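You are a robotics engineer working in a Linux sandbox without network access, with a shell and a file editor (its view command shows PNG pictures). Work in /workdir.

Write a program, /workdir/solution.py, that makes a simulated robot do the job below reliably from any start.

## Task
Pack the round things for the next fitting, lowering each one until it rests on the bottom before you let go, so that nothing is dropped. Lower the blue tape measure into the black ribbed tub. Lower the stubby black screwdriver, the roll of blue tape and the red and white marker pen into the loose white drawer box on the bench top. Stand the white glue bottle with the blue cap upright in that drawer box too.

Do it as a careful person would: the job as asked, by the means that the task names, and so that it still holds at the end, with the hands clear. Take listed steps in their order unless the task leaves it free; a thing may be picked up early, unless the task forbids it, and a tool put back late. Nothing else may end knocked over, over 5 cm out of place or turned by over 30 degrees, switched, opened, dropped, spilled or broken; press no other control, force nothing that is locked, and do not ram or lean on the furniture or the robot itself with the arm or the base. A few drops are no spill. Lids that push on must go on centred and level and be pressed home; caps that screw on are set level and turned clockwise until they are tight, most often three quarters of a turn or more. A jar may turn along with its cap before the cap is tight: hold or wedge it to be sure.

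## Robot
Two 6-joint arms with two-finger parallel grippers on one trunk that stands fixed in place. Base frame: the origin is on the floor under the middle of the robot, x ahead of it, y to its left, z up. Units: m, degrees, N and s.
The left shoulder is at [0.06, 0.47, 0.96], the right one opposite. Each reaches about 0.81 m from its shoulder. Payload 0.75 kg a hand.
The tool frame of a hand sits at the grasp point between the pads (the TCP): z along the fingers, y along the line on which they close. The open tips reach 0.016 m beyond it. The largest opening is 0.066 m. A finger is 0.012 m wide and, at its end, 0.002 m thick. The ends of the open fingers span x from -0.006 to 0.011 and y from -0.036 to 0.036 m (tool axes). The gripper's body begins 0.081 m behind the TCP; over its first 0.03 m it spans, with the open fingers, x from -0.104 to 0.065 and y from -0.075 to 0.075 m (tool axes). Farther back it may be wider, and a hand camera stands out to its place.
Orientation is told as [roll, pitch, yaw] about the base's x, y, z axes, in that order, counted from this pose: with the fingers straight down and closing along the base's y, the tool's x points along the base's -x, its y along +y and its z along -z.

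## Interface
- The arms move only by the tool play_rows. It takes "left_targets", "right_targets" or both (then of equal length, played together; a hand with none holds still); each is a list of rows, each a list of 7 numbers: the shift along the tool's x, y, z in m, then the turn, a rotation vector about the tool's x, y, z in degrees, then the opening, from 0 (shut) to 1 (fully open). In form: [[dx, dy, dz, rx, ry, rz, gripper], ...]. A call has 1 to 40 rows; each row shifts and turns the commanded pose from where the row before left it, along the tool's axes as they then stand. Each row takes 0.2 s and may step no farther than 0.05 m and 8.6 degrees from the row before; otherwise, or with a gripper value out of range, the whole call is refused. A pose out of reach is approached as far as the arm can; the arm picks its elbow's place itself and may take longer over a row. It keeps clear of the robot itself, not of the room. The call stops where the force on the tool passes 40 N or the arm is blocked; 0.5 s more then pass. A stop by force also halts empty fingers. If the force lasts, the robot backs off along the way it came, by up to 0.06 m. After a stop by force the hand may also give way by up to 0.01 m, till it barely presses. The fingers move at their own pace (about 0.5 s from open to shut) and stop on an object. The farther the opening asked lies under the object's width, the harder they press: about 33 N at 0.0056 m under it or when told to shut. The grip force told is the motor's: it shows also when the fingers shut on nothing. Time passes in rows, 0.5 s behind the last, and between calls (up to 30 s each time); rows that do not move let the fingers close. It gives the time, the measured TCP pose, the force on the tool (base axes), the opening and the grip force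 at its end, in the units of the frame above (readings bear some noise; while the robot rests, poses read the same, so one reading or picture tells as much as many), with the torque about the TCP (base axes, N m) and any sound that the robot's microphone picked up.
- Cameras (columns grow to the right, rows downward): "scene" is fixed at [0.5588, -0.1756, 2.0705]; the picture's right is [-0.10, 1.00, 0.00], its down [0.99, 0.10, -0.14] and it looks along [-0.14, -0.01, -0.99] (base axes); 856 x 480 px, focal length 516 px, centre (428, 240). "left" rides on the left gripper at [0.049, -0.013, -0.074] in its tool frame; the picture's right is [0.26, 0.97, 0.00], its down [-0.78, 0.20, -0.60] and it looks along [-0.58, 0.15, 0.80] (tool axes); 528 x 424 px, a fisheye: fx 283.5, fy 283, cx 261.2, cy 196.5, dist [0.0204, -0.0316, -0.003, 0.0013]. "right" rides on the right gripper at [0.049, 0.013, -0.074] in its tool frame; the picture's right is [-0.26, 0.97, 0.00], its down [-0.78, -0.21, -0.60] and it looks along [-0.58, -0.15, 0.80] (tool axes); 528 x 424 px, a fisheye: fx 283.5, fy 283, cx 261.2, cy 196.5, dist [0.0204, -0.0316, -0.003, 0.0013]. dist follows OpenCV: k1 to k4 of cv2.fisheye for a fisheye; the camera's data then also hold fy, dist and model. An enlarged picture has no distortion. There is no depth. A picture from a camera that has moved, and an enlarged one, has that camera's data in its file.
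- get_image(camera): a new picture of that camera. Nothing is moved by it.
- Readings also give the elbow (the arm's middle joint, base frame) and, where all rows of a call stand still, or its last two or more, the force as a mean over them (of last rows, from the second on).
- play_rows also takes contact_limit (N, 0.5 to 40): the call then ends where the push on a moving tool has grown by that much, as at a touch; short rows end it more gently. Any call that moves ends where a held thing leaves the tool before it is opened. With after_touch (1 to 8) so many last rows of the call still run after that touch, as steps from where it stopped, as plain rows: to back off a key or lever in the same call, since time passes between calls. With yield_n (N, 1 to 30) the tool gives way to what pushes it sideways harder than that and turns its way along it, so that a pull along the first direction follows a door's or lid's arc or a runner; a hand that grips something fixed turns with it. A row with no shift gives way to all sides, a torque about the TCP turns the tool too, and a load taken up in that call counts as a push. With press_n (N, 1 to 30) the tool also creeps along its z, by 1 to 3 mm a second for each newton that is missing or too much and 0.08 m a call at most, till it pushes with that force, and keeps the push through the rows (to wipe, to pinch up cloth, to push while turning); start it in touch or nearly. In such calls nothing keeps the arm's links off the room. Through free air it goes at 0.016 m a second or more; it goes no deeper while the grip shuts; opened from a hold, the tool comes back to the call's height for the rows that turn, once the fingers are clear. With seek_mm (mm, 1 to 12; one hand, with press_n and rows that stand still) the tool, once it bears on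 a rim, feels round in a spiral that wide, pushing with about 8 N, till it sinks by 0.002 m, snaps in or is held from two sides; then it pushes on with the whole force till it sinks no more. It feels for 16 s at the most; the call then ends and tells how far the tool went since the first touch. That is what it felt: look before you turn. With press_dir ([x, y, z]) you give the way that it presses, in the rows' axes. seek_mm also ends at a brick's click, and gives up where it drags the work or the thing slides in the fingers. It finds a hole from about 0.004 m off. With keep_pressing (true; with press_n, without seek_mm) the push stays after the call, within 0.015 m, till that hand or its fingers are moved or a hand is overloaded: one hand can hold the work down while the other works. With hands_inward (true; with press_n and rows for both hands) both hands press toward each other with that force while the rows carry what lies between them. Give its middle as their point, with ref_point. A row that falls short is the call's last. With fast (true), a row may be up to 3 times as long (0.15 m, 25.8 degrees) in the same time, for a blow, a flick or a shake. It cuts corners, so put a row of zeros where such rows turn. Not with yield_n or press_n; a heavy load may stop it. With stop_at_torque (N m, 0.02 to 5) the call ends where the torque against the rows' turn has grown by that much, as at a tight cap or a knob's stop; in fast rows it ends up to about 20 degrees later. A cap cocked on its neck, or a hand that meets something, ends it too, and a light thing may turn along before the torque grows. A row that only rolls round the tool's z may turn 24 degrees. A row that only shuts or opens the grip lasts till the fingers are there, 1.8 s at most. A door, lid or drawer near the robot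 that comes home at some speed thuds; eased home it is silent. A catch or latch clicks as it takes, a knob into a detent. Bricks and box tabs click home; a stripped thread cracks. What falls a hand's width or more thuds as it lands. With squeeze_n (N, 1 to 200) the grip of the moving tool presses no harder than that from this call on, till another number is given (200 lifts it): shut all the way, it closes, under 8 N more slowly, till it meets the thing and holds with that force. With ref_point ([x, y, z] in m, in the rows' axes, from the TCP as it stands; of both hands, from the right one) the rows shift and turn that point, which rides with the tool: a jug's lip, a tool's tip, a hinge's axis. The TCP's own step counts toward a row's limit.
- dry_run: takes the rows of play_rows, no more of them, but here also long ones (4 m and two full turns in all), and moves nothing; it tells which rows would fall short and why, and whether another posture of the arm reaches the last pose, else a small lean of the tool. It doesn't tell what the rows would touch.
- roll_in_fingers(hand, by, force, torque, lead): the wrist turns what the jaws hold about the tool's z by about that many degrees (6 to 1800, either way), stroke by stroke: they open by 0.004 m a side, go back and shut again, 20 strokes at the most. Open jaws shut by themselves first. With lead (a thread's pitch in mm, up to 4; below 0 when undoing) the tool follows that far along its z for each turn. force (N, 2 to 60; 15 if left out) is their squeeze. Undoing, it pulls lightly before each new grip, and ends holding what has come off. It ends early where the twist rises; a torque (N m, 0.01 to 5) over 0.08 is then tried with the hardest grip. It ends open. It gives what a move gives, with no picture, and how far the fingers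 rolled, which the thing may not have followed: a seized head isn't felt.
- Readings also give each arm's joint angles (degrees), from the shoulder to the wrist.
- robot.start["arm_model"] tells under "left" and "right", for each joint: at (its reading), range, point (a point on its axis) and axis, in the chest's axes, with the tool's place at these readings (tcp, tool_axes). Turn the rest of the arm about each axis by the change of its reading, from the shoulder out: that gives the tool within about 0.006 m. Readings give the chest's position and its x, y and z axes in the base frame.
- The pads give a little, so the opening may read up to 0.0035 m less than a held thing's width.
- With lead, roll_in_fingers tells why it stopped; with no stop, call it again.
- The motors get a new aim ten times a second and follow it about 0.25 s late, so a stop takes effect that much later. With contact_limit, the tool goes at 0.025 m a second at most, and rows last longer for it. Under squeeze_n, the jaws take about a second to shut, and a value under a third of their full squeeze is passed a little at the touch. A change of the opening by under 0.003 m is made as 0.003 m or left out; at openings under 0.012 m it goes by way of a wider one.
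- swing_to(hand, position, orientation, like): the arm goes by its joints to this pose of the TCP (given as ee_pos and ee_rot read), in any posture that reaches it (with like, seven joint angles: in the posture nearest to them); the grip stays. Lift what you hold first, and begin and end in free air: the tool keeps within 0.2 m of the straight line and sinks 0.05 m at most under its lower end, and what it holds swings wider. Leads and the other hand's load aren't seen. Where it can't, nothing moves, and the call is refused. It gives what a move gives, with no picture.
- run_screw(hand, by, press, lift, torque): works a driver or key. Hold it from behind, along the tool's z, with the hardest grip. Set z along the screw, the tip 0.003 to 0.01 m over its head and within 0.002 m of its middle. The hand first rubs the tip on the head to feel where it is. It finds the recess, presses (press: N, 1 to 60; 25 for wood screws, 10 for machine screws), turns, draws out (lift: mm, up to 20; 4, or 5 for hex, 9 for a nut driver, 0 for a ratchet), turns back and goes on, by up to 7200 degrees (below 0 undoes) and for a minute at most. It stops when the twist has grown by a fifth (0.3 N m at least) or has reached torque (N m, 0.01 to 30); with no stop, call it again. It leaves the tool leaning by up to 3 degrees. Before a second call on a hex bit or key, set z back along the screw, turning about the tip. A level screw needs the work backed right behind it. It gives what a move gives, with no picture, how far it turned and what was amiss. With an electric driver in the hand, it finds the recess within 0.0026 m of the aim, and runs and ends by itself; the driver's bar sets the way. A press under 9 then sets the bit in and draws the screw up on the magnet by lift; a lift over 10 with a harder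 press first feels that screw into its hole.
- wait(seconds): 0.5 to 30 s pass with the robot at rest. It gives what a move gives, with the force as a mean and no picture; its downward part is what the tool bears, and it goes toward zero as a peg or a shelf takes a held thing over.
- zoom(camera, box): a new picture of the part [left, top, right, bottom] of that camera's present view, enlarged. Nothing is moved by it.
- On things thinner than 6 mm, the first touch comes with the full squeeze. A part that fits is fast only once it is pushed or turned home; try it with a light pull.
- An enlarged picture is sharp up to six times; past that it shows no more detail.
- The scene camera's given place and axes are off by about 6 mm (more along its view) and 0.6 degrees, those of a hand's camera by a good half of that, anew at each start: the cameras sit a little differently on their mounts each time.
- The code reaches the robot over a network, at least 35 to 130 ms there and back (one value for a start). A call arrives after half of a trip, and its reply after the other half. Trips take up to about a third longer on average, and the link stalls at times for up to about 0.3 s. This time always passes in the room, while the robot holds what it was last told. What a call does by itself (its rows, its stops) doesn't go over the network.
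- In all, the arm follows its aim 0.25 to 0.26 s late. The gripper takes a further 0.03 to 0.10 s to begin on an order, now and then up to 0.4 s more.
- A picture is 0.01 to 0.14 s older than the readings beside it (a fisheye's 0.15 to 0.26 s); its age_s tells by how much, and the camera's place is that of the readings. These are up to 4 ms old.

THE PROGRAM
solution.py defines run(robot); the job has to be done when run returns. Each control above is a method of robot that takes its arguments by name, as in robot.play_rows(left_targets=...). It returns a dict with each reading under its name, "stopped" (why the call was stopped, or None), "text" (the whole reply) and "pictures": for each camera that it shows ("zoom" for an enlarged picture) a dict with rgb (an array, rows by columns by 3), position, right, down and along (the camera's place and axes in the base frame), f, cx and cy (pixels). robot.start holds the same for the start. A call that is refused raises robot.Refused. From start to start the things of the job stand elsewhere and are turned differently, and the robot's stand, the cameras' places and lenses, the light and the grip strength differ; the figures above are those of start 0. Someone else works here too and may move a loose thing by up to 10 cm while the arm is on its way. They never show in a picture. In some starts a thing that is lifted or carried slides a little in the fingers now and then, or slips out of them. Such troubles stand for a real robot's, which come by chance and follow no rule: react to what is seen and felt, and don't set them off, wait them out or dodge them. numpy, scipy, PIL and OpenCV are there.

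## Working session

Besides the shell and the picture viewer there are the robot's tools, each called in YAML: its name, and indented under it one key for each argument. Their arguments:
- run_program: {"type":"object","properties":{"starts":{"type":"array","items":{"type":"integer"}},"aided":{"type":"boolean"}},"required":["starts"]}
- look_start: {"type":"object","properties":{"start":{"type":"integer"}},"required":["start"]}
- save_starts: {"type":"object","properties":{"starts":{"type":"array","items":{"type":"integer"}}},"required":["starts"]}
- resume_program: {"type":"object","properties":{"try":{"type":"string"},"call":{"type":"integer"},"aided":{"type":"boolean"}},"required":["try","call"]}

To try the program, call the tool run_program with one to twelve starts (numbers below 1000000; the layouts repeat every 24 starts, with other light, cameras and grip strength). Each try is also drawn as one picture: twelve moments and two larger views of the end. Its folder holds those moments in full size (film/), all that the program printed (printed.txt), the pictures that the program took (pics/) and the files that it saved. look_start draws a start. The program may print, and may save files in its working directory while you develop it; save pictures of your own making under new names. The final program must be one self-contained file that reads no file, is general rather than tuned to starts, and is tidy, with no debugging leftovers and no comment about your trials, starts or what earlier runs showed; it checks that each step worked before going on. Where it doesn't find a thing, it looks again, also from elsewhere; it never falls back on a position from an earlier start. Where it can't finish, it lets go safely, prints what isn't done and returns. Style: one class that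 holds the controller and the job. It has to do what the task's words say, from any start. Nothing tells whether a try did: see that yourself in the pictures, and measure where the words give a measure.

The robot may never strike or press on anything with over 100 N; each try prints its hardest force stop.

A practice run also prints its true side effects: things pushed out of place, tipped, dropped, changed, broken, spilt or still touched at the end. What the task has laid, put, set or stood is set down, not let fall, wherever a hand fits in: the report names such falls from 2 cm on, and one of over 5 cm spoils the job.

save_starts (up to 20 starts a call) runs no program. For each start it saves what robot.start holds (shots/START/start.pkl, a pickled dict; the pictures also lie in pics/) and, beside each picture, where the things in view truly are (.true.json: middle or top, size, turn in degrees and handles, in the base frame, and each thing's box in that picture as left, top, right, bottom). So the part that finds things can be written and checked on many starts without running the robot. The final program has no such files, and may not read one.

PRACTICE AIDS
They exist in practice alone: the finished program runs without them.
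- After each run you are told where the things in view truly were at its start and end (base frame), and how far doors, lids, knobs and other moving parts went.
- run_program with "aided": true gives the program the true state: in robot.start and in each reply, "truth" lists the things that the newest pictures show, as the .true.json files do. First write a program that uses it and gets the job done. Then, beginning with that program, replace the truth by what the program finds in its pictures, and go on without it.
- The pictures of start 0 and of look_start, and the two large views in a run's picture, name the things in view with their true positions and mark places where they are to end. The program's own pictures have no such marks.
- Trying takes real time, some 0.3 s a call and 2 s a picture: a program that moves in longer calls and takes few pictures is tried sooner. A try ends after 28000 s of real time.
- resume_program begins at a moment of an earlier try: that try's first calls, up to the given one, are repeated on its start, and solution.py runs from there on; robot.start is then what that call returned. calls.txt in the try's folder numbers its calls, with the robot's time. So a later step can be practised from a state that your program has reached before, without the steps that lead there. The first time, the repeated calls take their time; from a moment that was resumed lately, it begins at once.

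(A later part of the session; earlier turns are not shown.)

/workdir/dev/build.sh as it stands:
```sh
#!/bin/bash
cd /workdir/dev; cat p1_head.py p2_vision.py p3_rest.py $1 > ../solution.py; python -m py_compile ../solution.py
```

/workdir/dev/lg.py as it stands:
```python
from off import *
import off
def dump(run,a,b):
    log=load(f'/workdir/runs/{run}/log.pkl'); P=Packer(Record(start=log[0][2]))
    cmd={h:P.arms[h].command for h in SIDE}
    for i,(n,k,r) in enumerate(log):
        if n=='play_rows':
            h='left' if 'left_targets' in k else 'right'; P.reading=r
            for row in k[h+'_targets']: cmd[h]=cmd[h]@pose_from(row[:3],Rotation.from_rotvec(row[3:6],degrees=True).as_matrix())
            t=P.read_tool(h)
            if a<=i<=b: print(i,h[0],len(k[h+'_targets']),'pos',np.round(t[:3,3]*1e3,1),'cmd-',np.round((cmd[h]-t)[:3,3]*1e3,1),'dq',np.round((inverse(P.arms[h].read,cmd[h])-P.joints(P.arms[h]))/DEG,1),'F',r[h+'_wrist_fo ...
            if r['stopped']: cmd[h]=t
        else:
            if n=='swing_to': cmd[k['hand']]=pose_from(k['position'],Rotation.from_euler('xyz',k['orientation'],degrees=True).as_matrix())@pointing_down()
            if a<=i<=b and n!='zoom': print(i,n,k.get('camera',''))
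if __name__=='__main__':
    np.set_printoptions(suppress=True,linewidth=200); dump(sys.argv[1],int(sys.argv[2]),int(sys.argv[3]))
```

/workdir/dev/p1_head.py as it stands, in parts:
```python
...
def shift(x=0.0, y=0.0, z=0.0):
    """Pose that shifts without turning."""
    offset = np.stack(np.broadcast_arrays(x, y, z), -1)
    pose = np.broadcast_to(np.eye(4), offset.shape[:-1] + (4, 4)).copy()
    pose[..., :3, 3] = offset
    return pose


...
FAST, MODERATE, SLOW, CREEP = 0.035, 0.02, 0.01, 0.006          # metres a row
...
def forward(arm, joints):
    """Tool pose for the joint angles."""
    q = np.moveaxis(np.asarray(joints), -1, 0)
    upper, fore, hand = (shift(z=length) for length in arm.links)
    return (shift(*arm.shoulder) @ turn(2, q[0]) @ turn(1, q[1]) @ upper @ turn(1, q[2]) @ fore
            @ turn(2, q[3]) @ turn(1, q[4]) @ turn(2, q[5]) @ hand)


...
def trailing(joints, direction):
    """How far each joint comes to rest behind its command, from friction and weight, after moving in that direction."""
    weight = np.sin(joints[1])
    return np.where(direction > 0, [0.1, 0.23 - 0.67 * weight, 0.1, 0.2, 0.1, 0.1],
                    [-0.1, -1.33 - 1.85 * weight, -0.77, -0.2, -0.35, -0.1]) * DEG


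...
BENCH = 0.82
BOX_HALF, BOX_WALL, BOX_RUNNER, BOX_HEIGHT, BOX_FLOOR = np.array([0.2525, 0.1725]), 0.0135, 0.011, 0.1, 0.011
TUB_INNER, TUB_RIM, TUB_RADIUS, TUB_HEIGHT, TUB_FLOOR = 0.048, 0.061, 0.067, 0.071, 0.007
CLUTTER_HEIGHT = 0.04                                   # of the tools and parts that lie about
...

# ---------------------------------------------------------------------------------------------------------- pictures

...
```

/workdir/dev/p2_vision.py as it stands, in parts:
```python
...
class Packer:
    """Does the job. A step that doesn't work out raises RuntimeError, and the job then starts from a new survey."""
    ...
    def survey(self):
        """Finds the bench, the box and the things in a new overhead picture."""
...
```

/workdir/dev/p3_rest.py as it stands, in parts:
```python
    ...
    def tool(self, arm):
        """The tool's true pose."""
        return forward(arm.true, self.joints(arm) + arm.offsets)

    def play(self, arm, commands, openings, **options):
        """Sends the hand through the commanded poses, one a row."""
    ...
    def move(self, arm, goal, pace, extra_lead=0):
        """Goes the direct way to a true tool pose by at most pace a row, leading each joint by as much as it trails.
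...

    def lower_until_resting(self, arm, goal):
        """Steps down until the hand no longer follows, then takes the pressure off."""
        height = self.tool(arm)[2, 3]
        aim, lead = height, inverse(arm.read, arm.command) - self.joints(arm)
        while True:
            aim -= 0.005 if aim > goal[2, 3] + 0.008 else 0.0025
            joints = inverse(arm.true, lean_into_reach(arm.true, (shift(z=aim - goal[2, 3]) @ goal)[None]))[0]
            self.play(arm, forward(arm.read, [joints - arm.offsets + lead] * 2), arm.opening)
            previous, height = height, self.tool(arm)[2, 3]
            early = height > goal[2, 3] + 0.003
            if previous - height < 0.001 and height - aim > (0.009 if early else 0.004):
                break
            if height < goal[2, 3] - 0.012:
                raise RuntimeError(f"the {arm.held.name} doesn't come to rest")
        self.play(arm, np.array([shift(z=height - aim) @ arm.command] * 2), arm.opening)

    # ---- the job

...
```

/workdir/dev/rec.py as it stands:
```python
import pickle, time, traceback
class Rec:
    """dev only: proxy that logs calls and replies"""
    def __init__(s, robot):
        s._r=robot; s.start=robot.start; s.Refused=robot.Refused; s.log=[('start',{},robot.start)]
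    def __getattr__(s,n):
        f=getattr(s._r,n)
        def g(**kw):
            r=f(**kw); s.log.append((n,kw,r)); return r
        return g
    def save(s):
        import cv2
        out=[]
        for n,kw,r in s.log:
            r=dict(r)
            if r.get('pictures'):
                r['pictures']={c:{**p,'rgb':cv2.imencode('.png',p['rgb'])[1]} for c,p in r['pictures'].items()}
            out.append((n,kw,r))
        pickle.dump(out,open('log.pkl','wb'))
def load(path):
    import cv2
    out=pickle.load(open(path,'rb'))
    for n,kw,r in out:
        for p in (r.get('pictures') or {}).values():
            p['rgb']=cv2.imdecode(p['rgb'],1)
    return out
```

View /workdir/runs/011_start0/film.png

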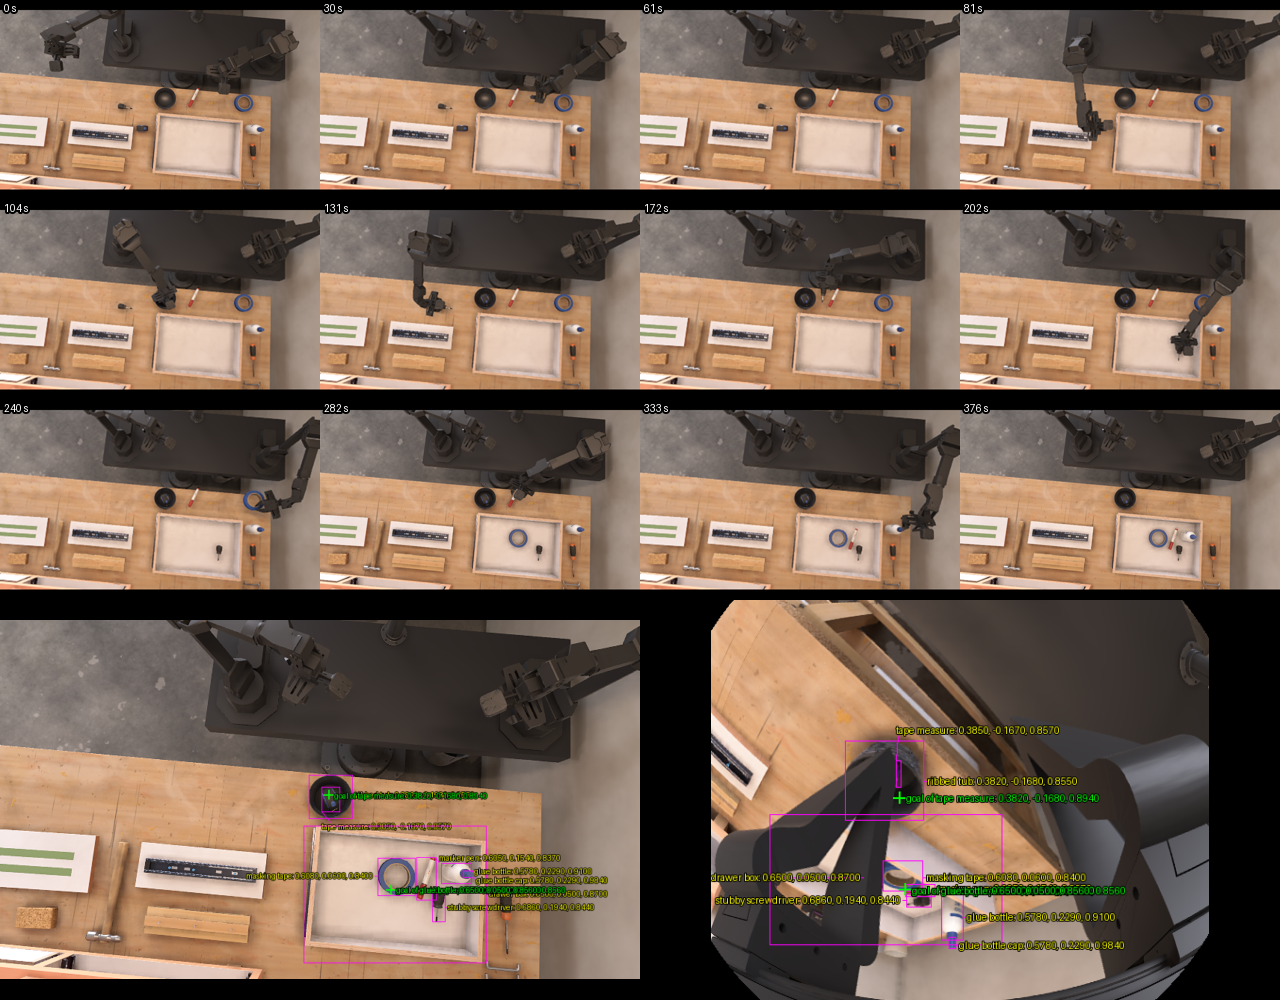

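```bash
cd /workdir/dev; python lg.py 011_start0 56 73; python lg.py 011_start0 240 262
```

```text
56 r 4 pos [ 387.9 -170.2  905.2] cmd- [1.2 0.6 3.8] dq [ 0.  -0.4 -0.2 -0.2  0.  -0.2] F [3.1, 1.7, 4.6] w 0.0315 
57 r 2 pos [ 388.  -170.7  900.1] cmd- [0.5 1.  3.9] dq [ 0.  -0.6  0.1  0.  -0.4 -0.3] F [2.6, 2.4, 5.0] w 0.0315 
58 r 2 pos [ 387.3 -170.6  894.9] cmd- [1.2 0.9 4.1] dq [-0.1 -0.5  0.   0.1 -0.3 -0.2] F [4.0, 2.3, 4.1] w 0.0315 
59 r 2 pos [ 387.5 -170.1  889.7] cmd- [1.  0.5 4.3] dq [-0.1 -0.6  0.1  0.2 -0.3 -0.3] F [2.8, 1.7, 4.2] w 0.0315 
60 r 2 pos [ 387.9 -169.8  884.5] cmd- [0.6 0.3 4.5] dq [-0.1 -0.7  0.2  0.2 -0.3 -0.3] F [3.0, 3.1, 4.5] w 0.0315 
61 r 2 pos [ 387.5 -170.   879.6] cmd- [1.  0.5 4.4] dq [-0.1 -0.6  0.1  0.2 -0.3 -0.2] F [2.4, 2.7, 4.2] w 0.0315 
62 r 2 pos [ 387.4 -170.1  877.1] cmd- [1.1 0.7 4.4] dq [-0.1 -0.6  0.   0.2 -0.2 -0.3] F [3.8, 2.9, 4.7] w 0.0315 
63 r 2 pos [ 387.2 -170.6  874.7] cmd- [1.3 1.2 4.3] dq [-0.1 -0.5 -0.1  0.2 -0.1 -0.3] F [3.0, 2.7, 4.8] w 0.0315 
64 r 2 pos [ 387.3 -170.2  871.9] cmd- [1.2 0.8 4.6] dq [-0.1 -0.6  0.   0.2 -0.3 -0.3] F [2.0, 3.1, 4.0] w 0.0315 
65 r 2 pos [ 387.1 -170.4  869.6] cmd- [1.4 1.1 4.4] dq [-0.1 -0.5 -0.1  0.3 -0.2 -0.5] F [2.9, 1.8, 6.4] w 0.0315 
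66 r 2 pos [ 387.6 -170.   869.5] cmd- [0.9 0.7 2. ] dq [-0.1 -0.3  0.   0.2 -0.3 -0.4] F [4.3, 3.5, 10.4] w 0.0315 
67 r 2 pos [ 388.1 -169.7  869.5] cmd- [ 0.4  0.4 -0.5] dq [-0.1  0.   0.1  0.1 -0.4 -0.2] F [1.6, 0.3, 10.9] w 0.0315 
68 r 2 pos [ 388.2 -169.6  869.4] cmd- [0.3 0.3 3.8] dq [-0.1 -0.4 -0.1  0.2  0.3 -0.3] F [1.3, 1.3, 3.7] w 0.0315 
69 r 6 pos [ 387.6 -169.8  869. ] cmd- [0.9 0.5 4.2] dq [-0.1 -0.4 -0.2  0.2  0.3 -0.3] F [1.8, 1.1, 3.3] w 0.0462 
70 r 12 pos [ 385.7 -170.   914.2] cmd- [ 5.4  2.9 21.7] dq [-0.2 -2.1 -1.  -0.   0.3 -0.3] F [-1.6, -1.5, -9.6] w 0.0462 
71 r 4 pos [ 385.7 -170.4  973.7] cmd- [ 3.4  1.  21.4] dq [-0.2 -1.9 -1.2 -0.   0.4 -0.3] F [-1.8, -1.6, -10.8] w 0.0462 
72 r 10 pos [ 162.9 -255.1 1138.4] cmd- [ 0.1 -2.  10.1] dq [-0.4 -0.8 -1.4  0.2  0.6 -0.6] F [1.2, -0.9, -10.3] w 0.0462 
240 get_image scene
241 get_image left
242 l 4 pos [ 574.   229.8 1064.7] cmd- [-0.7 -0.8 16.6] dq [-0.2 -1.2 -0.6  0.4 -0.2 -0.2] F [-2.2, 0.3, -2.2] w 0.0273 
243 l 4 pos [ 574.4  228.4 1032. ] cmd- [-1.8  0.5 34.4] dq [-0.3 -3.1 -0.3  0.9 -0.6 -0.7] F [23.4, -14.5, 2.0] w 0.0273 
244 l 4 pos [ 576.4  229.3 1005.1] cmd- [-2.2 -1.2 34.6] dq [-0.4 -3.3 -0.2  0.6 -0.5 -0.4] F [21.4, -12.7, 0.6] w 0.0273 
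245 l 2 pos [575.1 229.  999.6] cmd- [-2.1 -1.7 35. ] dq [-0.3 -3.4 -0.1  0.4 -0.6 -0.3] F [23.0, -12.3, -0.5] w 0.0273 
246 l 2 pos [574.4 228.7 997. ] cmd- [-1.1 -1.6 32.7] dq [-0.3 -3.1 -0.2  0.3 -0.6 -0.2] F [22.6, -12.4, -0.1] w 0.0273 
247 l 2 pos [574.4 228.5 993.7] cmd- [-0.8 -1.6 31. ] dq [-0.2 -3.  -0.1  0.4 -0.7 -0.2] F [18.9, -10.8, 0.2] w 0.0273 
248 l 2 pos [574.1 228.5 989.7] cmd- [-0.3 -1.8 30. ] dq [-0.2 -2.7 -0.3  0.2 -0.5 -0. ] F [18.9, -10.7, -1.1] w 0.0273 
249 l 2 pos [574.1 228.5 988.6] cmd- [-0.1 -1.9 28.6] dq [-0.2 -2.6 -0.2  0.2 -0.6 -0. ] F [17.5, -9.5, 0.2] w 0.0273 
250 l 2 pos [573.9 228.6 987. ] cmd- [ 0.2 -2.  27.7] dq [-0.2 -2.6 -0.2  0.2 -0.7 -0.1] F [17.1, -9.5, -0.3] w 0.0273 
251 l 2 pos [574.2 228.2 986.6] cmd- [ 0.  -1.7 25.6] dq [-0.2 -2.4 -0.1  0.3 -0.7 -0.2] F [16.8, -9.5, -0.9] w 0.0273 
252 l 2 pos [574.1 228.2 984.8] cmd- [ 0.3 -1.8 24.9] dq [-0.2 -2.3 -0.1  0.2 -0.6 -0.1] F [14.8, -8.1, 0.0] w 0.0273 
253 l 2 pos [573.6 228.3 982.7] cmd- [ 0.9 -2.  24.5] dq [-0.2 -2.1 -0.3  0.3 -0.5 -0.2] F [14.5, -8.6, -0.1] w 0.0273 
254 l 2 pos [573.5 228.5 980.7] cmd- [ 1.1 -2.3 24. ] dq [-0.2 -2.1 -0.3  0.4 -0.6 -0.3] F [14.2, -7.8, 0.3] w 0.0273 
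255 l 2 pos [573.2 228.7 978.3] cmd- [ 1.6 -2.6 24. ] dq [-0.2 -1.9 -0.6  0.3 -0.4 -0.2] F [14.1, -8.6, -0.7] w 0.0273 
256 l 2 pos [573.8 228.5 978.3] cmd- [ 1.1 -2.5 21.5] dq [-0.2 -1.8 -0.4  0.3 -0.5 -0.2] F [12.2, -6.5, 0.7] w 0.0273 
257 l 2 pos [572.8 229.5 983. ] cmd- [ 2.1 -3.5 29.9] dq [-0.2 -2.2 -1.3 -0.1 -0.1  0.3] F [-3.6, 3.2, -10.2] w 0.0273 
258 l 6 pos [574.2 228.3 986.6] cmd- [ 0.7 -2.3 26.3] dq [-0.2 -2.1 -0.7  0.1 -0.2 -0.1] F [2.4, 0.1, -6.1] w 0.0424 
259 l 6 pos [ 574.4  229.6 1015. ] cmd- [ 0.6 -0.5 24.9] dq [-0.1 -1.6 -1.4  0.1  0.6 -0. ] F [-3.2, 1.9, -7.0] w 0.0424 
260 l 6 pos [ 574.6  229.3 1100.6] cmd- [-4.1  1.3 30.9] dq [-0.2 -2.2 -1.3  0.4  0.2 -0.2] F [9.3, -5.2, -1.3] w 0.0424 
261 l 14 pos [ 160.3  247.7 1139.3] cmd- [-1.1  2.5  5.1] dq [ 0.  -1.  -0.2 -0.   0.   0.3] F [5.9, -10.8, 5.6] w 0.0424 
```

```bash
cd /workdir/dev; python - <<'E'
s=open('p1_head.py').read()
s=s.replace("0.0135, 0.011, 0.1, 0.011","0.0135, 0.011, 0.1, 0.008").replace("0.067, 0.071, 0.007","0.067, 0.071, 0.004")
open('p1_head.py','w').write(s)
s=open('p3_rest.py').read()
a=s.index('    def lower_until_resting'); b=s.index('    # ---- the job')
s=s[:a]+'''    def lower_until_resting(self, arm, goal):
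        """Steps down until the hand no longer follows, then takes the pressure off."""
        heights = [self.tool(arm)[2, 3] - goal[2, 3]] * 2
        aim = heights[-1]
        while True:
            aim -= 0.005 if aim > 0.01 else 0.003
            self.move(arm, shift(z=aim) @ goal, CREEP)
            heights.append(self.tool(arm)[2, 3] - goal[2, 3])
            if heights[-3] - heights[-1] < 0.002 and heights[-1] - aim > (0.008 if heights[-1] > 0.004 else 0.003):
                break
            if heights[-1] < -0.012:
                raise RuntimeError(f"the {arm.held.name} doesn't come to rest")
        joints = self.joints(arm)
        slack = forward(arm.read, joints + (trailing(joints, 1) + trailing(joints, -1)) / 2)
        self.play(arm, np.array([slack] * 2), arm.opening)

'''+s[b:]
open('p3_rest.py','w').write(s)
E
./build.sh tail_dev.py
```

```text
(no output)
```

run_program:
  starts: [1,2,3,4,5,6,7,8]
  aided: true

```text
start 1: the program ran to its end; ended at 323 s after 212 calls; force stops 0; side effects: glue bottle is still touched; picture: runs/012_start1/film.png
truly, at the start (base frame, m): tape measure middle [0.421, -0.33, 0.853], turned -83.0 degrees; ribbed tub middle [0.33, -0.143, 0.855], turned 0.0 degrees; stubby screwdriver middle [0.288, -0.34, 0.836], turned 156.0 degrees; drawer box middle [0.643, 0.033, 0.87], turned 85.0 degrees; masking tape middle [0.332, 0.332, 0.832], turned -27.0 degrees; marker pen middle [0.354, 0.061, 0.829], turned 35.0 degrees; glue bottle middle [0.404, 0.479, 0.902], turned -146.0 degrees; glue bottle cap middle [0.404, 0.479, 0.976], turned -146.0 degrees
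truly, at the end (base frame, m): tape measure middle [0.335, -0.143, 0.857], turned 88.0 degrees; ribbed tub middle [0.33, -0.143, 0.855], turned 0.0 degrees; stubby screwdriver middle [0.632, -0.075, 0.844], turned 10.0 degrees; drawer box middle [0.643, 0.033, 0.87], turned 85.0 degrees; masking tape middle [0.605, 0.057, 0.84], turned 44.0 degrees; marker pen middle [0.624, 0.177, 0.837], turned 0.0 degrees; glue bottle middle [0.553, 0.233, 0.993], turned -151.0 degrees; glue bottle cap middle [0.555, 0.233, 1.067], turned -151.0 degrees; cross screwdriver middle [0.66, 0.41, 0.835], turned 5.0 degrees; drawer pull middle [0.801, 0.404, 0.825], turned -90.0 degrees; drawer pull middle [0.835, 0.404, 0.825], turned -87.0 degrees
truly, parts that move: right release lever of the drawer box slides from 0 (shut) to 4 (open) mm: -0 at the start, -0 to -0 on the way, -0 at the end; first runner screw slides from 0 (shut) to 12 (open) mm: 0 at the start, 0 to 0 on the way, 0 at the end; second runner screw slides from 0 (shut) to 12 (open) mm: 0 at the start, 0 to 0 on the way, 0 at the end; left release lever of the drawer box slides from 0 (shut) to 4 (open) mm: -0 at the start, -0 to -0 on the way, -0 at the end; third runner screw slides from 0 (shut) to 12 (open) mm: 0 at the start, 0 to 0 on the way, 0 at the end; drill chuck turns from 0 (shut) to 360 (open) degrees: 0 at the start, 0 to 0 on the way, 0 at the end; drill trigger slides from 0 (shut) to 8 (open) mm: -0 at the start, -0 to -0 on the way, -0 at the end; direction switch slides from 0 (shut) to 8 (open) mm: 0 at the start, 0 to 0 on the way, 0 at the end
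the screwdriver is no longer where it was
something is in the way of the left hand

start 2: the program ran to its end; ended at 339 s after 217 calls; force stops 0; side effects: none; picture: runs/012_start2/film.png
truly, at the start (base frame, m): tape measure middle [0.44, -0.348, 0.853], turned -122.0 degrees; ribbed tub middle [0.336, -0.163, 0.855], turned 86.0 degrees; stubby screwdriver middle [0.316, -0.367, 0.836], turned 54.0 degrees; drawer box middle [0.6, 0.05, 0.87], turned -90.0 degrees; masking tape middle [0.326, 0.202, 0.832], turned -128.0 degrees; marker pen middle [0.303, 0.002, 0.829], turned -55.0 degrees; glue bottle middle [0.451, 0.491, 0.902], turned -165.0 degrees; glue bottle cap middle [0.451, 0.491, 0.976], turned -165.0 degrees
truly, at the end (base frame, m): tape measure middle [0.339, -0.159, 0.857], turned -119.0 degrees; ribbed tub middle [0.336, -0.163, 0.855], turned 86.0 degrees; stubby screwdriver middle [0.543, -0.08, 0.844], turned -164.0 degrees; drawer box middle [0.6, 0.05, 0.87], turned -90.0 degrees; masking tape middle [0.546, 0.058, 0.84], turned -172.0 degrees; marker pen middle [0.555, 0.166, 0.837], turned -30.0 degrees; glue bottle middle [0.592, 0.229, 0.91], turned 175.0 degrees
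truly, parts that move: left release lever of the drawer box slides from 0 (shut) to 4 (open) mm: -0 at the start, -0 to -0 on the way, -0 at the end; first runner screw slides from 0 (shut) to 12 (open) mm: 0 at the start, 0 to 0 on the way, 0 at the end; right release lever of the drawer box slides from 0 (shut) to 4 (open) mm: -0 at the start, -0 to -0 on the way, -0 at the end; second runner screw slides from 0 (shut) to 12 (open) mm: 0 at the start, 0 to 0 on the way, 0 at the end; second nail slides from 0 (shut) to 14 (open) mm: 0 at the start, 0 to 0 on the way, 0 at the end; drill chuck turns from 0 (shut) to 360 (open) degrees: 0 at the start, 0 to 0 on the way, 0 at the end; drill battery release button turns from 0 (shut) to 12 (open) degrees: -0 at the start, -0 to -0 on the way, -0 at the end; drill trigger slides from 0 (shut) to 8 (open) mm: -0 at the start, -0 to -0 on the way, -0 at the end

start 3: the program ran to its end; ended at 338 s after 215 calls; force stops 0; side effects: none; picture: runs/012_start3/film.png
truly, at the start (base frame, m): tape measure middle [0.594, -0.292, 0.853], turned -95.0 degrees; ribbed tub middle [0.38, -0.131, 0.855], turned 108.0 degrees; stubby screwdriver middle [0.34, -0.388, 0.836], turned 100.0 degrees; drawer box middle [0.65, 0.05, 0.87], turned -90.0 degrees; masking tape middle [0.381, 0.345, 0.832], turned 174.0 degrees; marker pen middle [0.401, 0.071, 0.829], turned -103.0 degrees; glue bottle middle [0.515, 0.415, 0.902], turned -88.0 degrees; third runner screw middle [0.645, -0.645, 0.847], slid to 0.0 (shut 0.0, open 0.012); glue bottle cap middle [0.515, 0.415, 0.976], turned -88.0 degrees; side panel middle [0.645, -0.55, 0.835], turned -90.0 degrees
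truly, at the end (base frame, m): tape measure middle [0.379, -0.128, 0.857], turned -119.0 degrees; ribbed tub middle [0.38, -0.131, 0.855], turned 108.0 degrees; stubby screwdriver middle [0.636, -0.069, 0.844], turned 15.0 degrees; drawer box middle [0.65, 0.05, 0.87], turned -90.0 degrees; masking tape middle [0.617, 0.108, 0.84], turned 121.0 degrees; marker pen middle [0.577, 0.193, 0.837], turned -179.0 degrees; glue bottle middle [0.542, 0.037, 0.91], turned -163.0 degrees
truly, parts that move: third runner screw slides from 0 (shut) to 12 (open) mm: 0 at the start, 0 to 0 on the way, 0 at the end; left release lever of the drawer box slides from 0 (shut) to 4 (open) mm: -0 at the start, -0 to -0 on the way, -0 at the end; first runner screw slides from 0 (shut) to 12 (open) mm: 0 at the start, 0 to 0 on the way, 0 at the end; second runner screw slides from 0 (shut) to 12 (open) mm: 0 at the start, 0 to 0 on the way, 0 at the end; right release lever of the drawer box slides from 0 (shut) to 4 (open) mm: -0 at the start, -0 to -0 on the way, -0 at the end; drill chuck turns from 0 (shut) to 360 (open) degrees: 0 at the start, 0 to 0 on the way, 0 at the end; drill battery release button turns from 0 (shut) to 12 (open) degrees: -0 at the start, -0 to -0 on the way, -0 at the end; drill trigger slides from 0 (shut) to 8 (open) mm: -0 at the start, -0 to -0 on the way, -0 at the end

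start 4: the program ran to its end; ended at 343 s after 215 calls; force stops 0; side effects: none; picture: runs/012_start4/film.png
truly, at the start (base frame, m): tape measure middle [0.341, -0.286, 0.853], turned 79.0 degrees; ribbed tub middle [0.276, -0.056, 0.855], turned -94.0 degrees; stubby screwdriver middle [0.289, -0.172, 0.836], turned -4.0 degrees; drawer box middle [0.55, 0.1, 0.87], turned -90.0 degrees; masking tape middle [0.285, 0.32, 0.832], turned 13.0 degrees; marker pen middle [0.292, 0.127, 0.829], turned 23.0 degrees; glue bottle middle [0.262, 0.475, 0.902], turned -159.0 degrees; glue bottle cap middle [0.262, 0.475, 0.976], turned -159.0 degrees
truly, at the end (base frame, m): tape measure middle [0.275, -0.055, 0.857], turned 46.0 degrees; ribbed tub middle [0.276, -0.056, 0.855], turned -94.0 degrees; stubby screwdriver middle [0.539, -0.021, 0.844], turned 9.0 degrees; drawer box middle [0.55, 0.1, 0.87], turned -90.0 degrees; masking tape middle [0.552, 0.261, 0.84], turned 120.0 degrees; marker pen middle [0.505, 0.147, 0.837], turned 0.0 degrees; glue bottle middle [0.454, 0.079, 0.91], turned -174.0 degrees; glue bottle cap middle [0.454, 0.079, 0.984], turned -174.0 degrees
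truly, parts that move: first runner screw slides from 0 (shut) to 12 (open) mm: 0 at the start, 0 to 0 on the way, 0 at the end; second runner screw slides from 0 (shut) to 12 (open) mm: 0 at the start, 0 to 0 on the way, 0 at the end; third runner screw slides from 0 (shut) to 12 (open) mm: 0 at the start, 0 to 0 on the way, 0 at the end; right release lever of the drawer box slides from 0 (shut) to 4 (open) mm: -0 at the start, -0 to -0 on the way, -0 at the end; first nail slides from 0 (shut) to 14 (open) mm: 0 at the start, 0 to 0 on the way, 0 at the end; drill chuck turns from 0 (shut) to 360 (open) degrees: 0 at the start, 0 to 0 on the way, 0 at the end; drill battery release button turns from 0 (shut) to 12 (open) degrees: -0 at the start, -0 to -0 on the way, -0 at the end; drill trigger slides from 0 (shut) to 8 (open) mm: -0 at the start, -0 to -0 on the way, -0 at the end

start 5: the program ran to its end; ended at 345 s after 231 calls; force stops 0; side effects: none; picture: runs/012_start5/film.png
truly, at the start (base frame, m): tape measure middle [0.581, -0.267, 0.853], turned 3.0 degrees; ribbed tub middle [0.371, -0.153, 0.855], turned 3.0 degrees; stubby screwdriver middle [0.44, -0.371, 0.836], turned 172.0 degrees; drawer box middle [0.65, 0.05, 0.87], turned -90.0 degrees; masking tape middle [0.371, 0.205, 0.832], turned -117.0 degrees; marker pen middle [0.356, 0.031, 0.829], turned 0.0 degrees; glue bottle middle [0.454, 0.424, 0.902], turned -169.0 degrees; glue bottle cap middle [0.454, 0.424, 0.976], turned -169.0 degrees
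truly, at the end (base frame, m): tape measure middle [0.374, -0.154, 0.857], turned 135.0 degrees; ribbed tub middle [0.371, -0.153, 0.855], turned 3.0 degrees; stubby screwdriver middle [0.59, -0.077, 0.844], turned -169.0 degrees; drawer box middle [0.65, 0.05, 0.87], turned -90.0 degrees; masking tape middle [0.605, 0.071, 0.84], turned -152.0 degrees; marker pen middle [0.607, 0.165, 0.837], turned 0.0 degrees; glue bottle middle [0.556, 0.227, 0.91], turned -164.0 degrees; glue bottle cap middle [0.556, 0.227, 0.984], turned -164.0 degrees
truly, parts that move: left release lever of the drawer box slides from 0 (shut) to 4 (open) mm: -0 at the start, -0 to -0 on the way, -0 at the end; first runner screw slides from 0 (shut) to 12 (open) mm: 0 at the start, 0 to 0 on the way, 0 at the end; second runner screw slides from 0 (shut) to 12 (open) mm: 0 at the start, 0 to 0 on the way, 0 at the end; right release lever of the drawer box slides from 0 (shut) to 4 (open) mm: -0 at the start, -0 to -0 on the way, -0 at the end; drill chuck turns from 0 (shut) to 360 (open) degrees: 0 at the start, 0 to 0 on the way, 0 at the end; drill battery release button turns from 0 (shut) to 12 (open) degrees: -0 at the start, -0 to -0 on the way, -0 at the end; third runner screw slides from 0 (shut) to 12 (open) mm: 0 at the start, 0 to 0 on the way, 0 at the end; first nail slides from 0 (shut) to 14 (open) mm: 0 at the start, 0 to 0 on the way, 0 at the end
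the marker is no longer where it was

start 6: the program ran to its end; ended at 375 s after 234 calls; force stops 0; side effects: glue bottle is still touched; picture: runs/012_start6/film.png
truly, at the start (base frame, m): tape measure middle [0.348, -0.174, 0.853], turned 159.0 degrees; ribbed tub middle [0.322, -0.018, 0.855], turned -161.0 degrees; stubby screwdriver middle [0.454, -0.279, 0.836], turned -176.0 degrees; drawer box middle [0.615, 0.157, 0.87], turned 86.0 degrees; masking tape middle [0.324, 0.343, 0.832], turned 156.0 degrees; marker pen middle [0.296, 0.142, 0.829], turned 45.0 degrees; glue bottle middle [0.457, 0.512, 0.902], turned -49.0 degrees; glue bottle cap middle [0.457, 0.512, 0.976], turned -49.0 degrees
truly, at the end (base frame, m): tape measure middle [0.313, -0.012, 0.857], turned -29.0 degrees; ribbed tub middle [0.322, -0.017, 0.855], turned -161.0 degrees; stubby screwdriver middle [0.612, 0.094, 0.844], turned -59.0 degrees; drawer box middle [0.615, 0.157, 0.87], turned 86.0 degrees; masking tape middle [0.615, 0.311, 0.84], turned -130.0 degrees; marker pen middle [0.571, 0.207, 0.837], turned 151.0 degrees; glue bottle middle [0.515, 0.15, 0.994], turned -69.0 degrees; glue bottle cap middle [0.516, 0.149, 1.068], turned -69.0 degrees; cross screwdriver middle [0.66, 0.51, 0.835], turned 5.0 degrees
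truly, parts that move: first runner screw slides from 0 (shut) to 12 (open) mm: 0 at the start, 0 to 0 on the way, 0 at the end; left release lever of the drawer box slides from 0 (shut) to 4 (open) mm: -0 at the start, -0 to -0 on the way, -0 at the end; second runner screw slides from 0 (shut) to 12 (open) mm: 0 at the start, 0 to 0 on the way, 0 at the end; third runner screw slides from 0 (shut) to 12 (open) mm: 0 at the start, 0 to 0 on the way, 0 at the end; first nail slides from 0 (shut) to 14 (open) mm: 0 at the start, 0 to 0 on the way, 0 at the end; drill chuck turns from 0 (shut) to 360 (open) degrees: 0 at the start, 0 to 0 on the way, 0 at the end; right release lever of the drawer box slides from 0 (shut) to 4 (open) mm: -0 at the start, -0 to -0 on the way, -0 at the end
something is in the way of the left hand

start 7: the program ran to its end; ended at 353 s after 230 calls; force stops 0; side effects: none; picture: runs/012_start7/film.png
truly, at the start (base frame, m): tape measure middle [0.399, -0.281, 0.853], turned 170.0 degrees; ribbed tub middle [0.304, -0.166, 0.855], turned -174.0 degrees; stubby screwdriver middle [0.444, -0.376, 0.836], turned -168.0 degrees; drawer box middle [0.6, 0.05, 0.87], turned -90.0 degrees; masking tape middle [0.324, 0.349, 0.832], turned -141.0 degrees; marker pen middle [0.311, 0.002, 0.829], turned 118.0 degrees; glue bottle middle [0.498, 0.436, 0.902], turned -17.0 degrees; glue bottle cap middle [0.498, 0.436, 0.976], turned -17.0 degrees
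truly, at the end (base frame, m): tape measure middle [0.304, -0.163, 0.857], turned -121.0 degrees; ribbed tub middle [0.304, -0.166, 0.855], turned -174.0 degrees; stubby screwdriver middle [0.539, -0.105, 0.844], turned 91.0 degrees; drawer box middle [0.6, 0.05, 0.87], turned -90.0 degrees; masking tape middle [0.545, 0.058, 0.84], turned -87.0 degrees; marker pen middle [0.53, 0.193, 0.838], turned 134.0 degrees; glue bottle middle [0.59, 0.228, 0.91], turned -27.0 degrees
truly, parts that move: left release lever of the drawer box slides from 0 (shut) to 4 (open) mm: -0 at the start, -0 to -0 on the way, -0 at the end; first runner screw slides from 0 (shut) to 12 (open) mm: 0 at the start, 0 to 0 on the way, 0 at the end; second runner screw slides from 0 (shut) to 12 (open) mm: 0 at the start, 0 to 0 on the way, 0 at the end; right release lever of the drawer box slides from 0 (shut) to 4 (open) mm: -0 at the start, -0 to -0 on the way, -0 at the end; first nail slides from 0 (shut) to 14 (open) mm: 0 at the start, 0 to 0 on the way, 0 at the end; third runner screw slides from 0 (shut) to 12 (open) mm: 0 at the start, 0 to 0 on the way, 0 at the end; drill chuck turns from 0 (shut) to 360 (open) degrees: 0 at the start, 0 to 0 on the way, 0 at the end; drill battery release button turns from 0 (shut) to 12 (open) degrees: -0 at the start, -0 to -0 on the way, -0 at the end
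the marker is no longer where it was

start 8: the program ran to its end; ended at 323 s after 215 calls; force stops 0; side effects: none; picture: runs/012_start8/film.png
truly, at the start (base frame, m): tape measure middle [0.417, -0.321, 0.853], turned 64.0 degrees; ribbed tub middle [0.33, -0.15, 0.855], turned -90.0 degrees; stubby screwdriver middle [0.306, -0.282, 0.836], turned 118.0 degrees; drawer box middle [0.6, 0.05, 0.87], turned -90.0 degrees; masking tape middle [0.331, 0.296, 0.832], turned -171.0 degrees; marker pen middle [0.294, 0.083, 0.829], turned 136.0 degrees; glue bottle middle [0.46, 0.405, 0.902], turned 5.0 degrees; glue bottle cap middle [0.46, 0.405, 0.976], turned 5.0 degrees
truly, at the end (base frame, m): tape measure middle [0.328, -0.148, 0.857], turned -30.0 degrees; ribbed tub middle [0.33, -0.15, 0.855], turned -90.0 degrees; stubby screwdriver middle [0.586, -0.065, 0.844], turned 16.0 degrees; drawer box middle [0.6, 0.05, 0.87], turned -90.0 degrees; masking tape middle [0.545, 0.06, 0.84], turned 134.0 degrees; marker pen middle [0.556, 0.168, 0.837], turned 150.0 degrees; glue bottle middle [0.591, 0.228, 0.91], turned -6.0 degrees
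truly, parts that move: left release lever of the drawer box slides from 0 (shut) to 4 (open) mm: -0 at the start, -0 to -0 on the way, -0 at the end; first runner screw slides from 0 (shut) to 12 (open) mm: 0 at the start, 0 to 0 on the way, 0 at the end; second runner screw slides from 0 (shut) to 12 (open) mm: 0 at the start, 0 to 0 on the way, 0 at the end; right release lever of the drawer box slides from 0 (shut) to 4 (open) mm: -0 at the start, -0 to -0 on the way, -0 at the end; first nail slides from 0 (shut) to 14 (open) mm: 0 at the start, 0 to 0 on the way, 0 at the end; second nail slides from 0 (shut) to 14 (open) mm: 0 at the start, 0 to 0 on the way, 0 at the end; drill chuck turns from 0 (shut) to 360 (open) degrees: 0 at the start, 0 to 0 on the way, 0 at the end; drill battery release button turns from 0 (shut) to 12 (open) degrees: -0 at the start, -0 to -0 on the way, -0 at the end
```

```bash
cd /workdir; for i in 1 2 3 4 5 6 7 8; do echo == $i; grep -E '!!|rests|picked' runs/012_start$i/notes.txt | sed -e 's/\[[0-9]* [0-9]*s\] picked/p/' | cut -c1-170 | paste -sd' ' ; done
```

```text
== 1
p 0.0322 29.9 [66 105s] rests [ 0.9  1.5 -0.7] [-4.6, -6.0, -3.8] [82 131s] !! pick_up the screwdriver is no longer where it was p 0.0333 31.2 [115 179s] rests [ 1.1  1.7 -0.1] [-6.3, -8.1, -1.4] p 0.0163 21.5 [154 235s] rests [ 3.1 -2.7 -1.5] [-17.5, 10.7, -1.1] p 0.0157 30.9 [189 286s] rests [ 1.  -0.3 -1.6] [-10.6, 6.6, -3.1] p 0.0277 18.5 [213 323s] !! descend something is in the way of the left hand [213 323s] !! put_down something is in the way of the left hand
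== 2
p 0.0316 32.1 [67 103s] rests [0.8 0.1 0.5] [-7.7, -9.0, -4.3] p 0.0342 32.3 [102 164s] rests [-0.1  1.3  1.1] [-1.5, -2.7, -2.4] p 0.0169 22.4 [139 222s] rests [ 1.8 -0.6 -2.4] [3.6, -4.1, -0.2] p 0.0155 33.5 [175 275s] rests [ 1.6 -0.9 -1.8] [9.1, -6.1, -1.3] p 0.0276 18.6 [210 328s] rests [ 1.4  0.3 -0.6] [-5.1, 2.7, -3.0]
== 3
p 0.0315 32.1 [67 106s] rests [0.9 0.8 0.7] [4.6, 5.6, 0.6] p 0.033 29.7 [102 158s] rests [ 0.7  0.6 -1.7] [-4.1, -3.8, -0.2] p 0.0165 23.8 [138 214s] rests [ 1.6 -0.4 -1.4] [-9.7, 6.6, -1.8] p 0.0183 31.6 [172 272s] rests [ 2.7 -0.3  5.8] [-18.1, 10.1, -3.3] p 0.0276 19.2 [208 327s] rests [ 0.5 -0.8 -1.7] [-1.3, 0.5, 0.9]
== 4
p 0.0315 31.9 [67 101s] rests [ 0.8  1.3 -1.3] [1.1, 2.6, -0.1] p 0.0355 32.5 [102 164s] rests [1.2 1.1 2. ] [4.4, 3.8, -0.7] p 0.0155 20.5 [138 227s] rests [ 1.4 -1.2 -0.9] [10.3, -3.7, 0.9] p 0.0155 32.8 [173 283s] rests [ 0.8 -1.3 -1.6] [1.7, -1.3, -1.6] p 0.0275 19.8 [208 333s] rests [ 0.9 -0.8  1.5] [10.3, -6.7, 5.8]
== 5
p 0.0317 29.4 [68 107s] rests [ 1.8  0.3 -1.6] [-11.0, -8.0, -4.3] p 0.0358 29.9 [102 160s] rests [1.6 0.5 4.7] [-17.4, -15.6, -1.5] p 0.016 22.1 [138 213s] rests [ 0.9 -1.1 -2.3] [6.1, -3.6, 0.1] [154 239s] !! pick_up the marker is no longer where it was p 0.0157 29.6 [188 283s] rests [ 1.2 -1.4 -3.7] [-4.5, 3.4, -0.2] p 0.0275 18.2 [224 334s] rests [ 0.8 -1.2 -0.6] [0.0, 0.8, -0.1]
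== 6
p 0.0316 29.2 [66 104s] rests [0.2 1.8 0.4] [3.4, 3.4, 3.6] p 0.0344 29.0 [102 164s] rests [-0.2  0.2 -0.9] [1.0, 2.7, -1.8] p 0.0336 29.5 [141 228s] rests [ 1.5 -1.8 -1.5] [8.8, -4.7, -0.5] p 0.0174 23.2 [176 284s] rests [ 0.8 -1.  -0.6] [-5.7, 2.6, -1.7] p 0.0157 29.4 [211 337s] rests [ 1.7 -3.5  0.3] [6.6, -2.5, 1.6] p 0.0277 16.7 [235 375s] !! descend something is in the way of the left hand [235 375s] !! put_down something is in the way of the left hand
== 7
p 0.0316 32.1 [66 98s] rests [ 0.6  0.4 -0.8] [1.7, 4.1, 2.5] p 0.0335 32.3 [101 154s] rests [3.  1.7 0.8] [4.5, 2.2, 0.4] p 0.0179 22.3 [137 211s] rests [ 2.  -0.6 -2.2] [-9.4, 7.5, -1.6] [153 237s] !! pick_up the marker is no longer where it was p 0.0155 33.3 [187 291s] rests [ 1.1 -0.8  0.5] [-9.5, 5.3, -1.9] p 0.0274 20.0 [223 342s] rests [ 1.8 -0.1 -2.2] [-14.3, 7.9, -7.5]
== 8
p 0.0315 32.4 [67 100s] rests [ 1.1  1.  -1.6] [-2.4, -2.2, -3.9] p 0.0338 31.7 [102 157s] rests [ 0.5  0.9 -0.1] [-3.9, -2.7, -1.5] p 0.0155 20.0 [137 210s] rests [ 0.7  0.1 -0.1] [-10.7, 8.1, -3.1] p 0.0155 32.4 [172 261s] rests [ 1.7 -1.5 -1.6] [-11.9, 6.8, -3.4] p 0.0275 18.9 [208 313s] rests [ 1.6 -0.8  0.3] [-2.9, 2.0, -1.6]
```

```bash
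cd /workdir/dev; ls ../runs | tail -9 | paste -sd' '; python lg.py 012_start1 203 213; python lg.py 012_start6 228 235; for i in 1 5 7; do grep -E 'plan|!!' ../runs/012_start$i/notes.txt | grep -B1 -A1 'no longer'; done
```

```text
011_start0 012_start1 012_start2 012_start3 012_start4 012_start5 012_start6 012_start7 012_start8
203 l 3 pos [401.2 480.1 965. ] cmd- [-0.5  0.3  0.1] dq [-0.  -0.3  0.4  0.4 -0.4 -0.3] F [0.0, -1.6, 6.2] w 0.0499 
204 get_image left
205 l 7 pos [400.9 480.6 963.5] cmd- [-0.2 -0.2  1.6] dq [-0.2 -0.3  0.1  0.5  0.  -0.5] F [1.3, -0.7, 7.0] w 0.0277 
206 l 6 pos [400.4 480.  987.8] cmd- [ 2.9 -1.7 17.7] dq [-0.2 -2.  -0.9 -0.1  0.1  0.5] F [3.1, 1.2, -12.0] w 0.0277 
207 l 7 pos [ 401.3  475.4 1098.7] cmd- [1.2 0.4 9.9] dq [-0.1 -0.7 -0.7  0.3 -0.3  0.2] F [-6.1, 0.6, -11.3] w 0.0277 
208 l 10 pos [ 552.4  235.2 1090. ] cmd- [-0.5 -0.8 13.8] dq [-0.3 -0.7 -1.1  0.7  0.3 -0.3] F [-19.6, 12.6, -13.4] w 0.0277 
209 l 2 pos [ 552.1  235.3 1090.7] cmd- [-0.4 -0.7 13.6] dq [-0.3 -0.8 -0.9  0.5 -0.  -0.1] F [-19.7, 13.0, -14.8] w 0.0277 
210 get_image scene
211 get_image left
212 l 4 pos [ 551.4  235.2 1053.6] cmd- [-4.   2.  32.9] dq [-0.3 -3.1 -0.4  0.7 -0.1 -0.5] F [21.8, -15.0, 4.1] w 0.0277 
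228 l 6 pos [453.8 507.9 991.9] cmd- [ 3.   0.4 20.8] dq [-0.  -2.  -1.1  0.2  0.2 -0.1] F [0.0, 0.0, -14.0] w 0.0277 
229 l 7 pos [ 454.9  507.8 1096.6] cmd- [-1.7  1.6 20.7] dq [ 0.2 -1.7 -1.4  0.   0.4  0.5] F [-2.4, 0.7, -12.9] w 0.0277 
230 l 13 pos [ 510.8  142.5 1098. ] cmd- [ 5.   2.8 17.3] dq [ 0.5 -0.1 -2.7  0.2  0.7  0.9] F [-11.0, 10.7, -7.7] w 0.0277 
231 l 2 pos [ 511.7  143.2 1091.4] cmd- [ 3.6  3.7 16.7] dq [ 0.5 -0.3 -2.3  0.   0.8  0.8] F [-19.0, 16.9, -15.2] w 0.0277 
232 get_image scene
233 get_image left
234 l 4 pos [ 512.7  144.  1061.1] cmd- [-0.4  6.7 32.4] dq [ 0.3 -3.  -0.4  0.6 -0.3  0.1] F [20.3, -19.9, 6.5] w 0.0277 
[74 113s] plan screwdriver right box cost 6.0 lean 40 [ 0.308 -0.349  0.843] [ 0.581 -0.08   0.844]
[82 131s] !! pick_up the screwdriver is no longer where it was
[88 136s] plan screwdriver right box cost 6.5 lean 40 [ 0.321 -0.412  0.843] [ 0.63  -0.073  0.844]
[146 224s] plan marker left box cost 1.4 lean 28 [0.361 0.037 0.84 ] [0.608 0.174 0.837]
[154 239s] !! pick_up the marker is no longer where it was
[160 243s] plan marker left box cost 1.4 lean 28 [0.405 0.088 0.84 ] [0.608 0.174 0.837]
[145 222s] plan marker left box cost 0.2 lean 14 [0.316 0.012 0.84 ] [0.557 0.183 0.837]
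[153 237s] !! pick_up the marker is no longer where it was
[159 242s] plan marker left box cost 3.9 lean 10 [0.375 0.055 0.842] [0.533 0.207 0.837]
```

```bash
cd /workdir/dev; cat > mk.py <<'E'
"""replay helpers for tail_dev logs"""
from off import *
np.set_printoptions(suppress=True,linewidth=200,precision=3)
class Replay:
    def __init__(s,log): s.log=log; s.start=log[0][2]; s.i=0
    def nxt(s,n,cam=None):
        while not (s.log[s.i][0]==n and (cam is None or s.log[s.i][1].get('camera')==cam)): s.i+=1
        s.i+=1; return s.log[s.i-1][2]
    def zoom(s,**k): return s.nxt('zoom')
    def get_image(s,camera): return s.nxt('get_image',camera)
def opened(run):
    log=load(f'/workdir/runs/{run}/log.pkl'); marks=pickle.load(open(f'/workdir/runs/{run}/marks.pkl','rb'))
    P=Packer(Replay(log)); P.robot.i=0; P.survey()
    return P,log,marks
def goto(P,m):
    P.robot.i=m[0]; P.arms,P.things=pickle.loads(pickle.dumps(m[2])); P.clutter=np.unpackbits(m[3])[:P.clutter.size].reshape(P.clutter.shape)>0; P.bench_corner=m[4]; P.reading=m[5]
def true_at(log,i):
    t=log[i][2].get('truth'); 
    t=t['things'] if isinstance(t,dict) else t
    return {x['name']:x for x in t or []}
def track(run):
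    log=pickle.load(open(f'/workdir/runs/{run}/log.pkl','rb')); last={}
    for i in range(len(log)):
        if not log[i][2].get('pictures'): continue
        for n,x in true_at(log,i).items():
            if n in last and np.linalg.norm(np.subtract(x['centre'],last[n][1]['centre']))>0.004 and x['centre'][2]<0.92 and 'cap' not in n:
                if last[n][1]['centre'][2]<0.92: print(run,last[n][0],i,n,last[n][1]['centre'],last[n][1].get('yaw'),'->',x['centre'],x.get('yaw'),x.get('tilt'))
            last[n]=(i,x)
if __name__=='__main__':
    for r in sys.argv[1:]: track(r)
E
python mk.py 012_start{1,2,3,4,5,6,7,8}
```

```text
012_start1 76 81 stubby screwdriver [0.288, -0.34, 0.836] 156.0 -> [0.307, -0.4, 0.836] 148.0 64
012_start1 131 137 drawer pull [0.801, 0.404, 0.825] -90.0 -> [0.835, 0.404, 0.825] -87.0 0
012_start1 175 204 drawer pull [0.835, 0.404, 0.825] -87.0 -> [0.801, 0.404, 0.825] -90.0 0
012_start1 204 210 drawer pull [0.801, 0.404, 0.825] -90.0 -> [0.835, 0.404, 0.825] -87.0 0
012_start2 160 184 drawer pull [0.835, 0.405, 0.825] -87.0 -> [0.801, 0.404, 0.825] -90.0 0
012_start2 185 190 drawer pull [0.801, 0.404, 0.825] -90.0 -> [0.835, 0.405, 0.825] -87.0 0
012_start5 148 153 marker pen [0.356, 0.031, 0.829] 0.0 -> [0.399, 0.082, 0.829] -1.0 18
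012_start5 173 203 drawer pull [0.885, 0.405, 0.825] -87.0 -> [0.851, 0.404, 0.825] -90.0 0
012_start6 81 87 stubby screwdriver [0.454, -0.279, 0.836] -176.0 -> [0.288, -0.156, 0.886] -28.0 1
012_start6 88 107 stubby screwdriver [0.288, -0.156, 0.886] -28.0 -> [0.289, -0.156, 0.836] -28.0 0
012_start7 116 122 drawer pull [0.801, 0.404, 0.825] -90.0 -> [0.835, 0.404, 0.825] -87.0 0
012_start7 147 152 marker pen [0.311, 0.002, 0.829] 118.0 -> [0.372, 0.045, 0.83] 95.0 90
```

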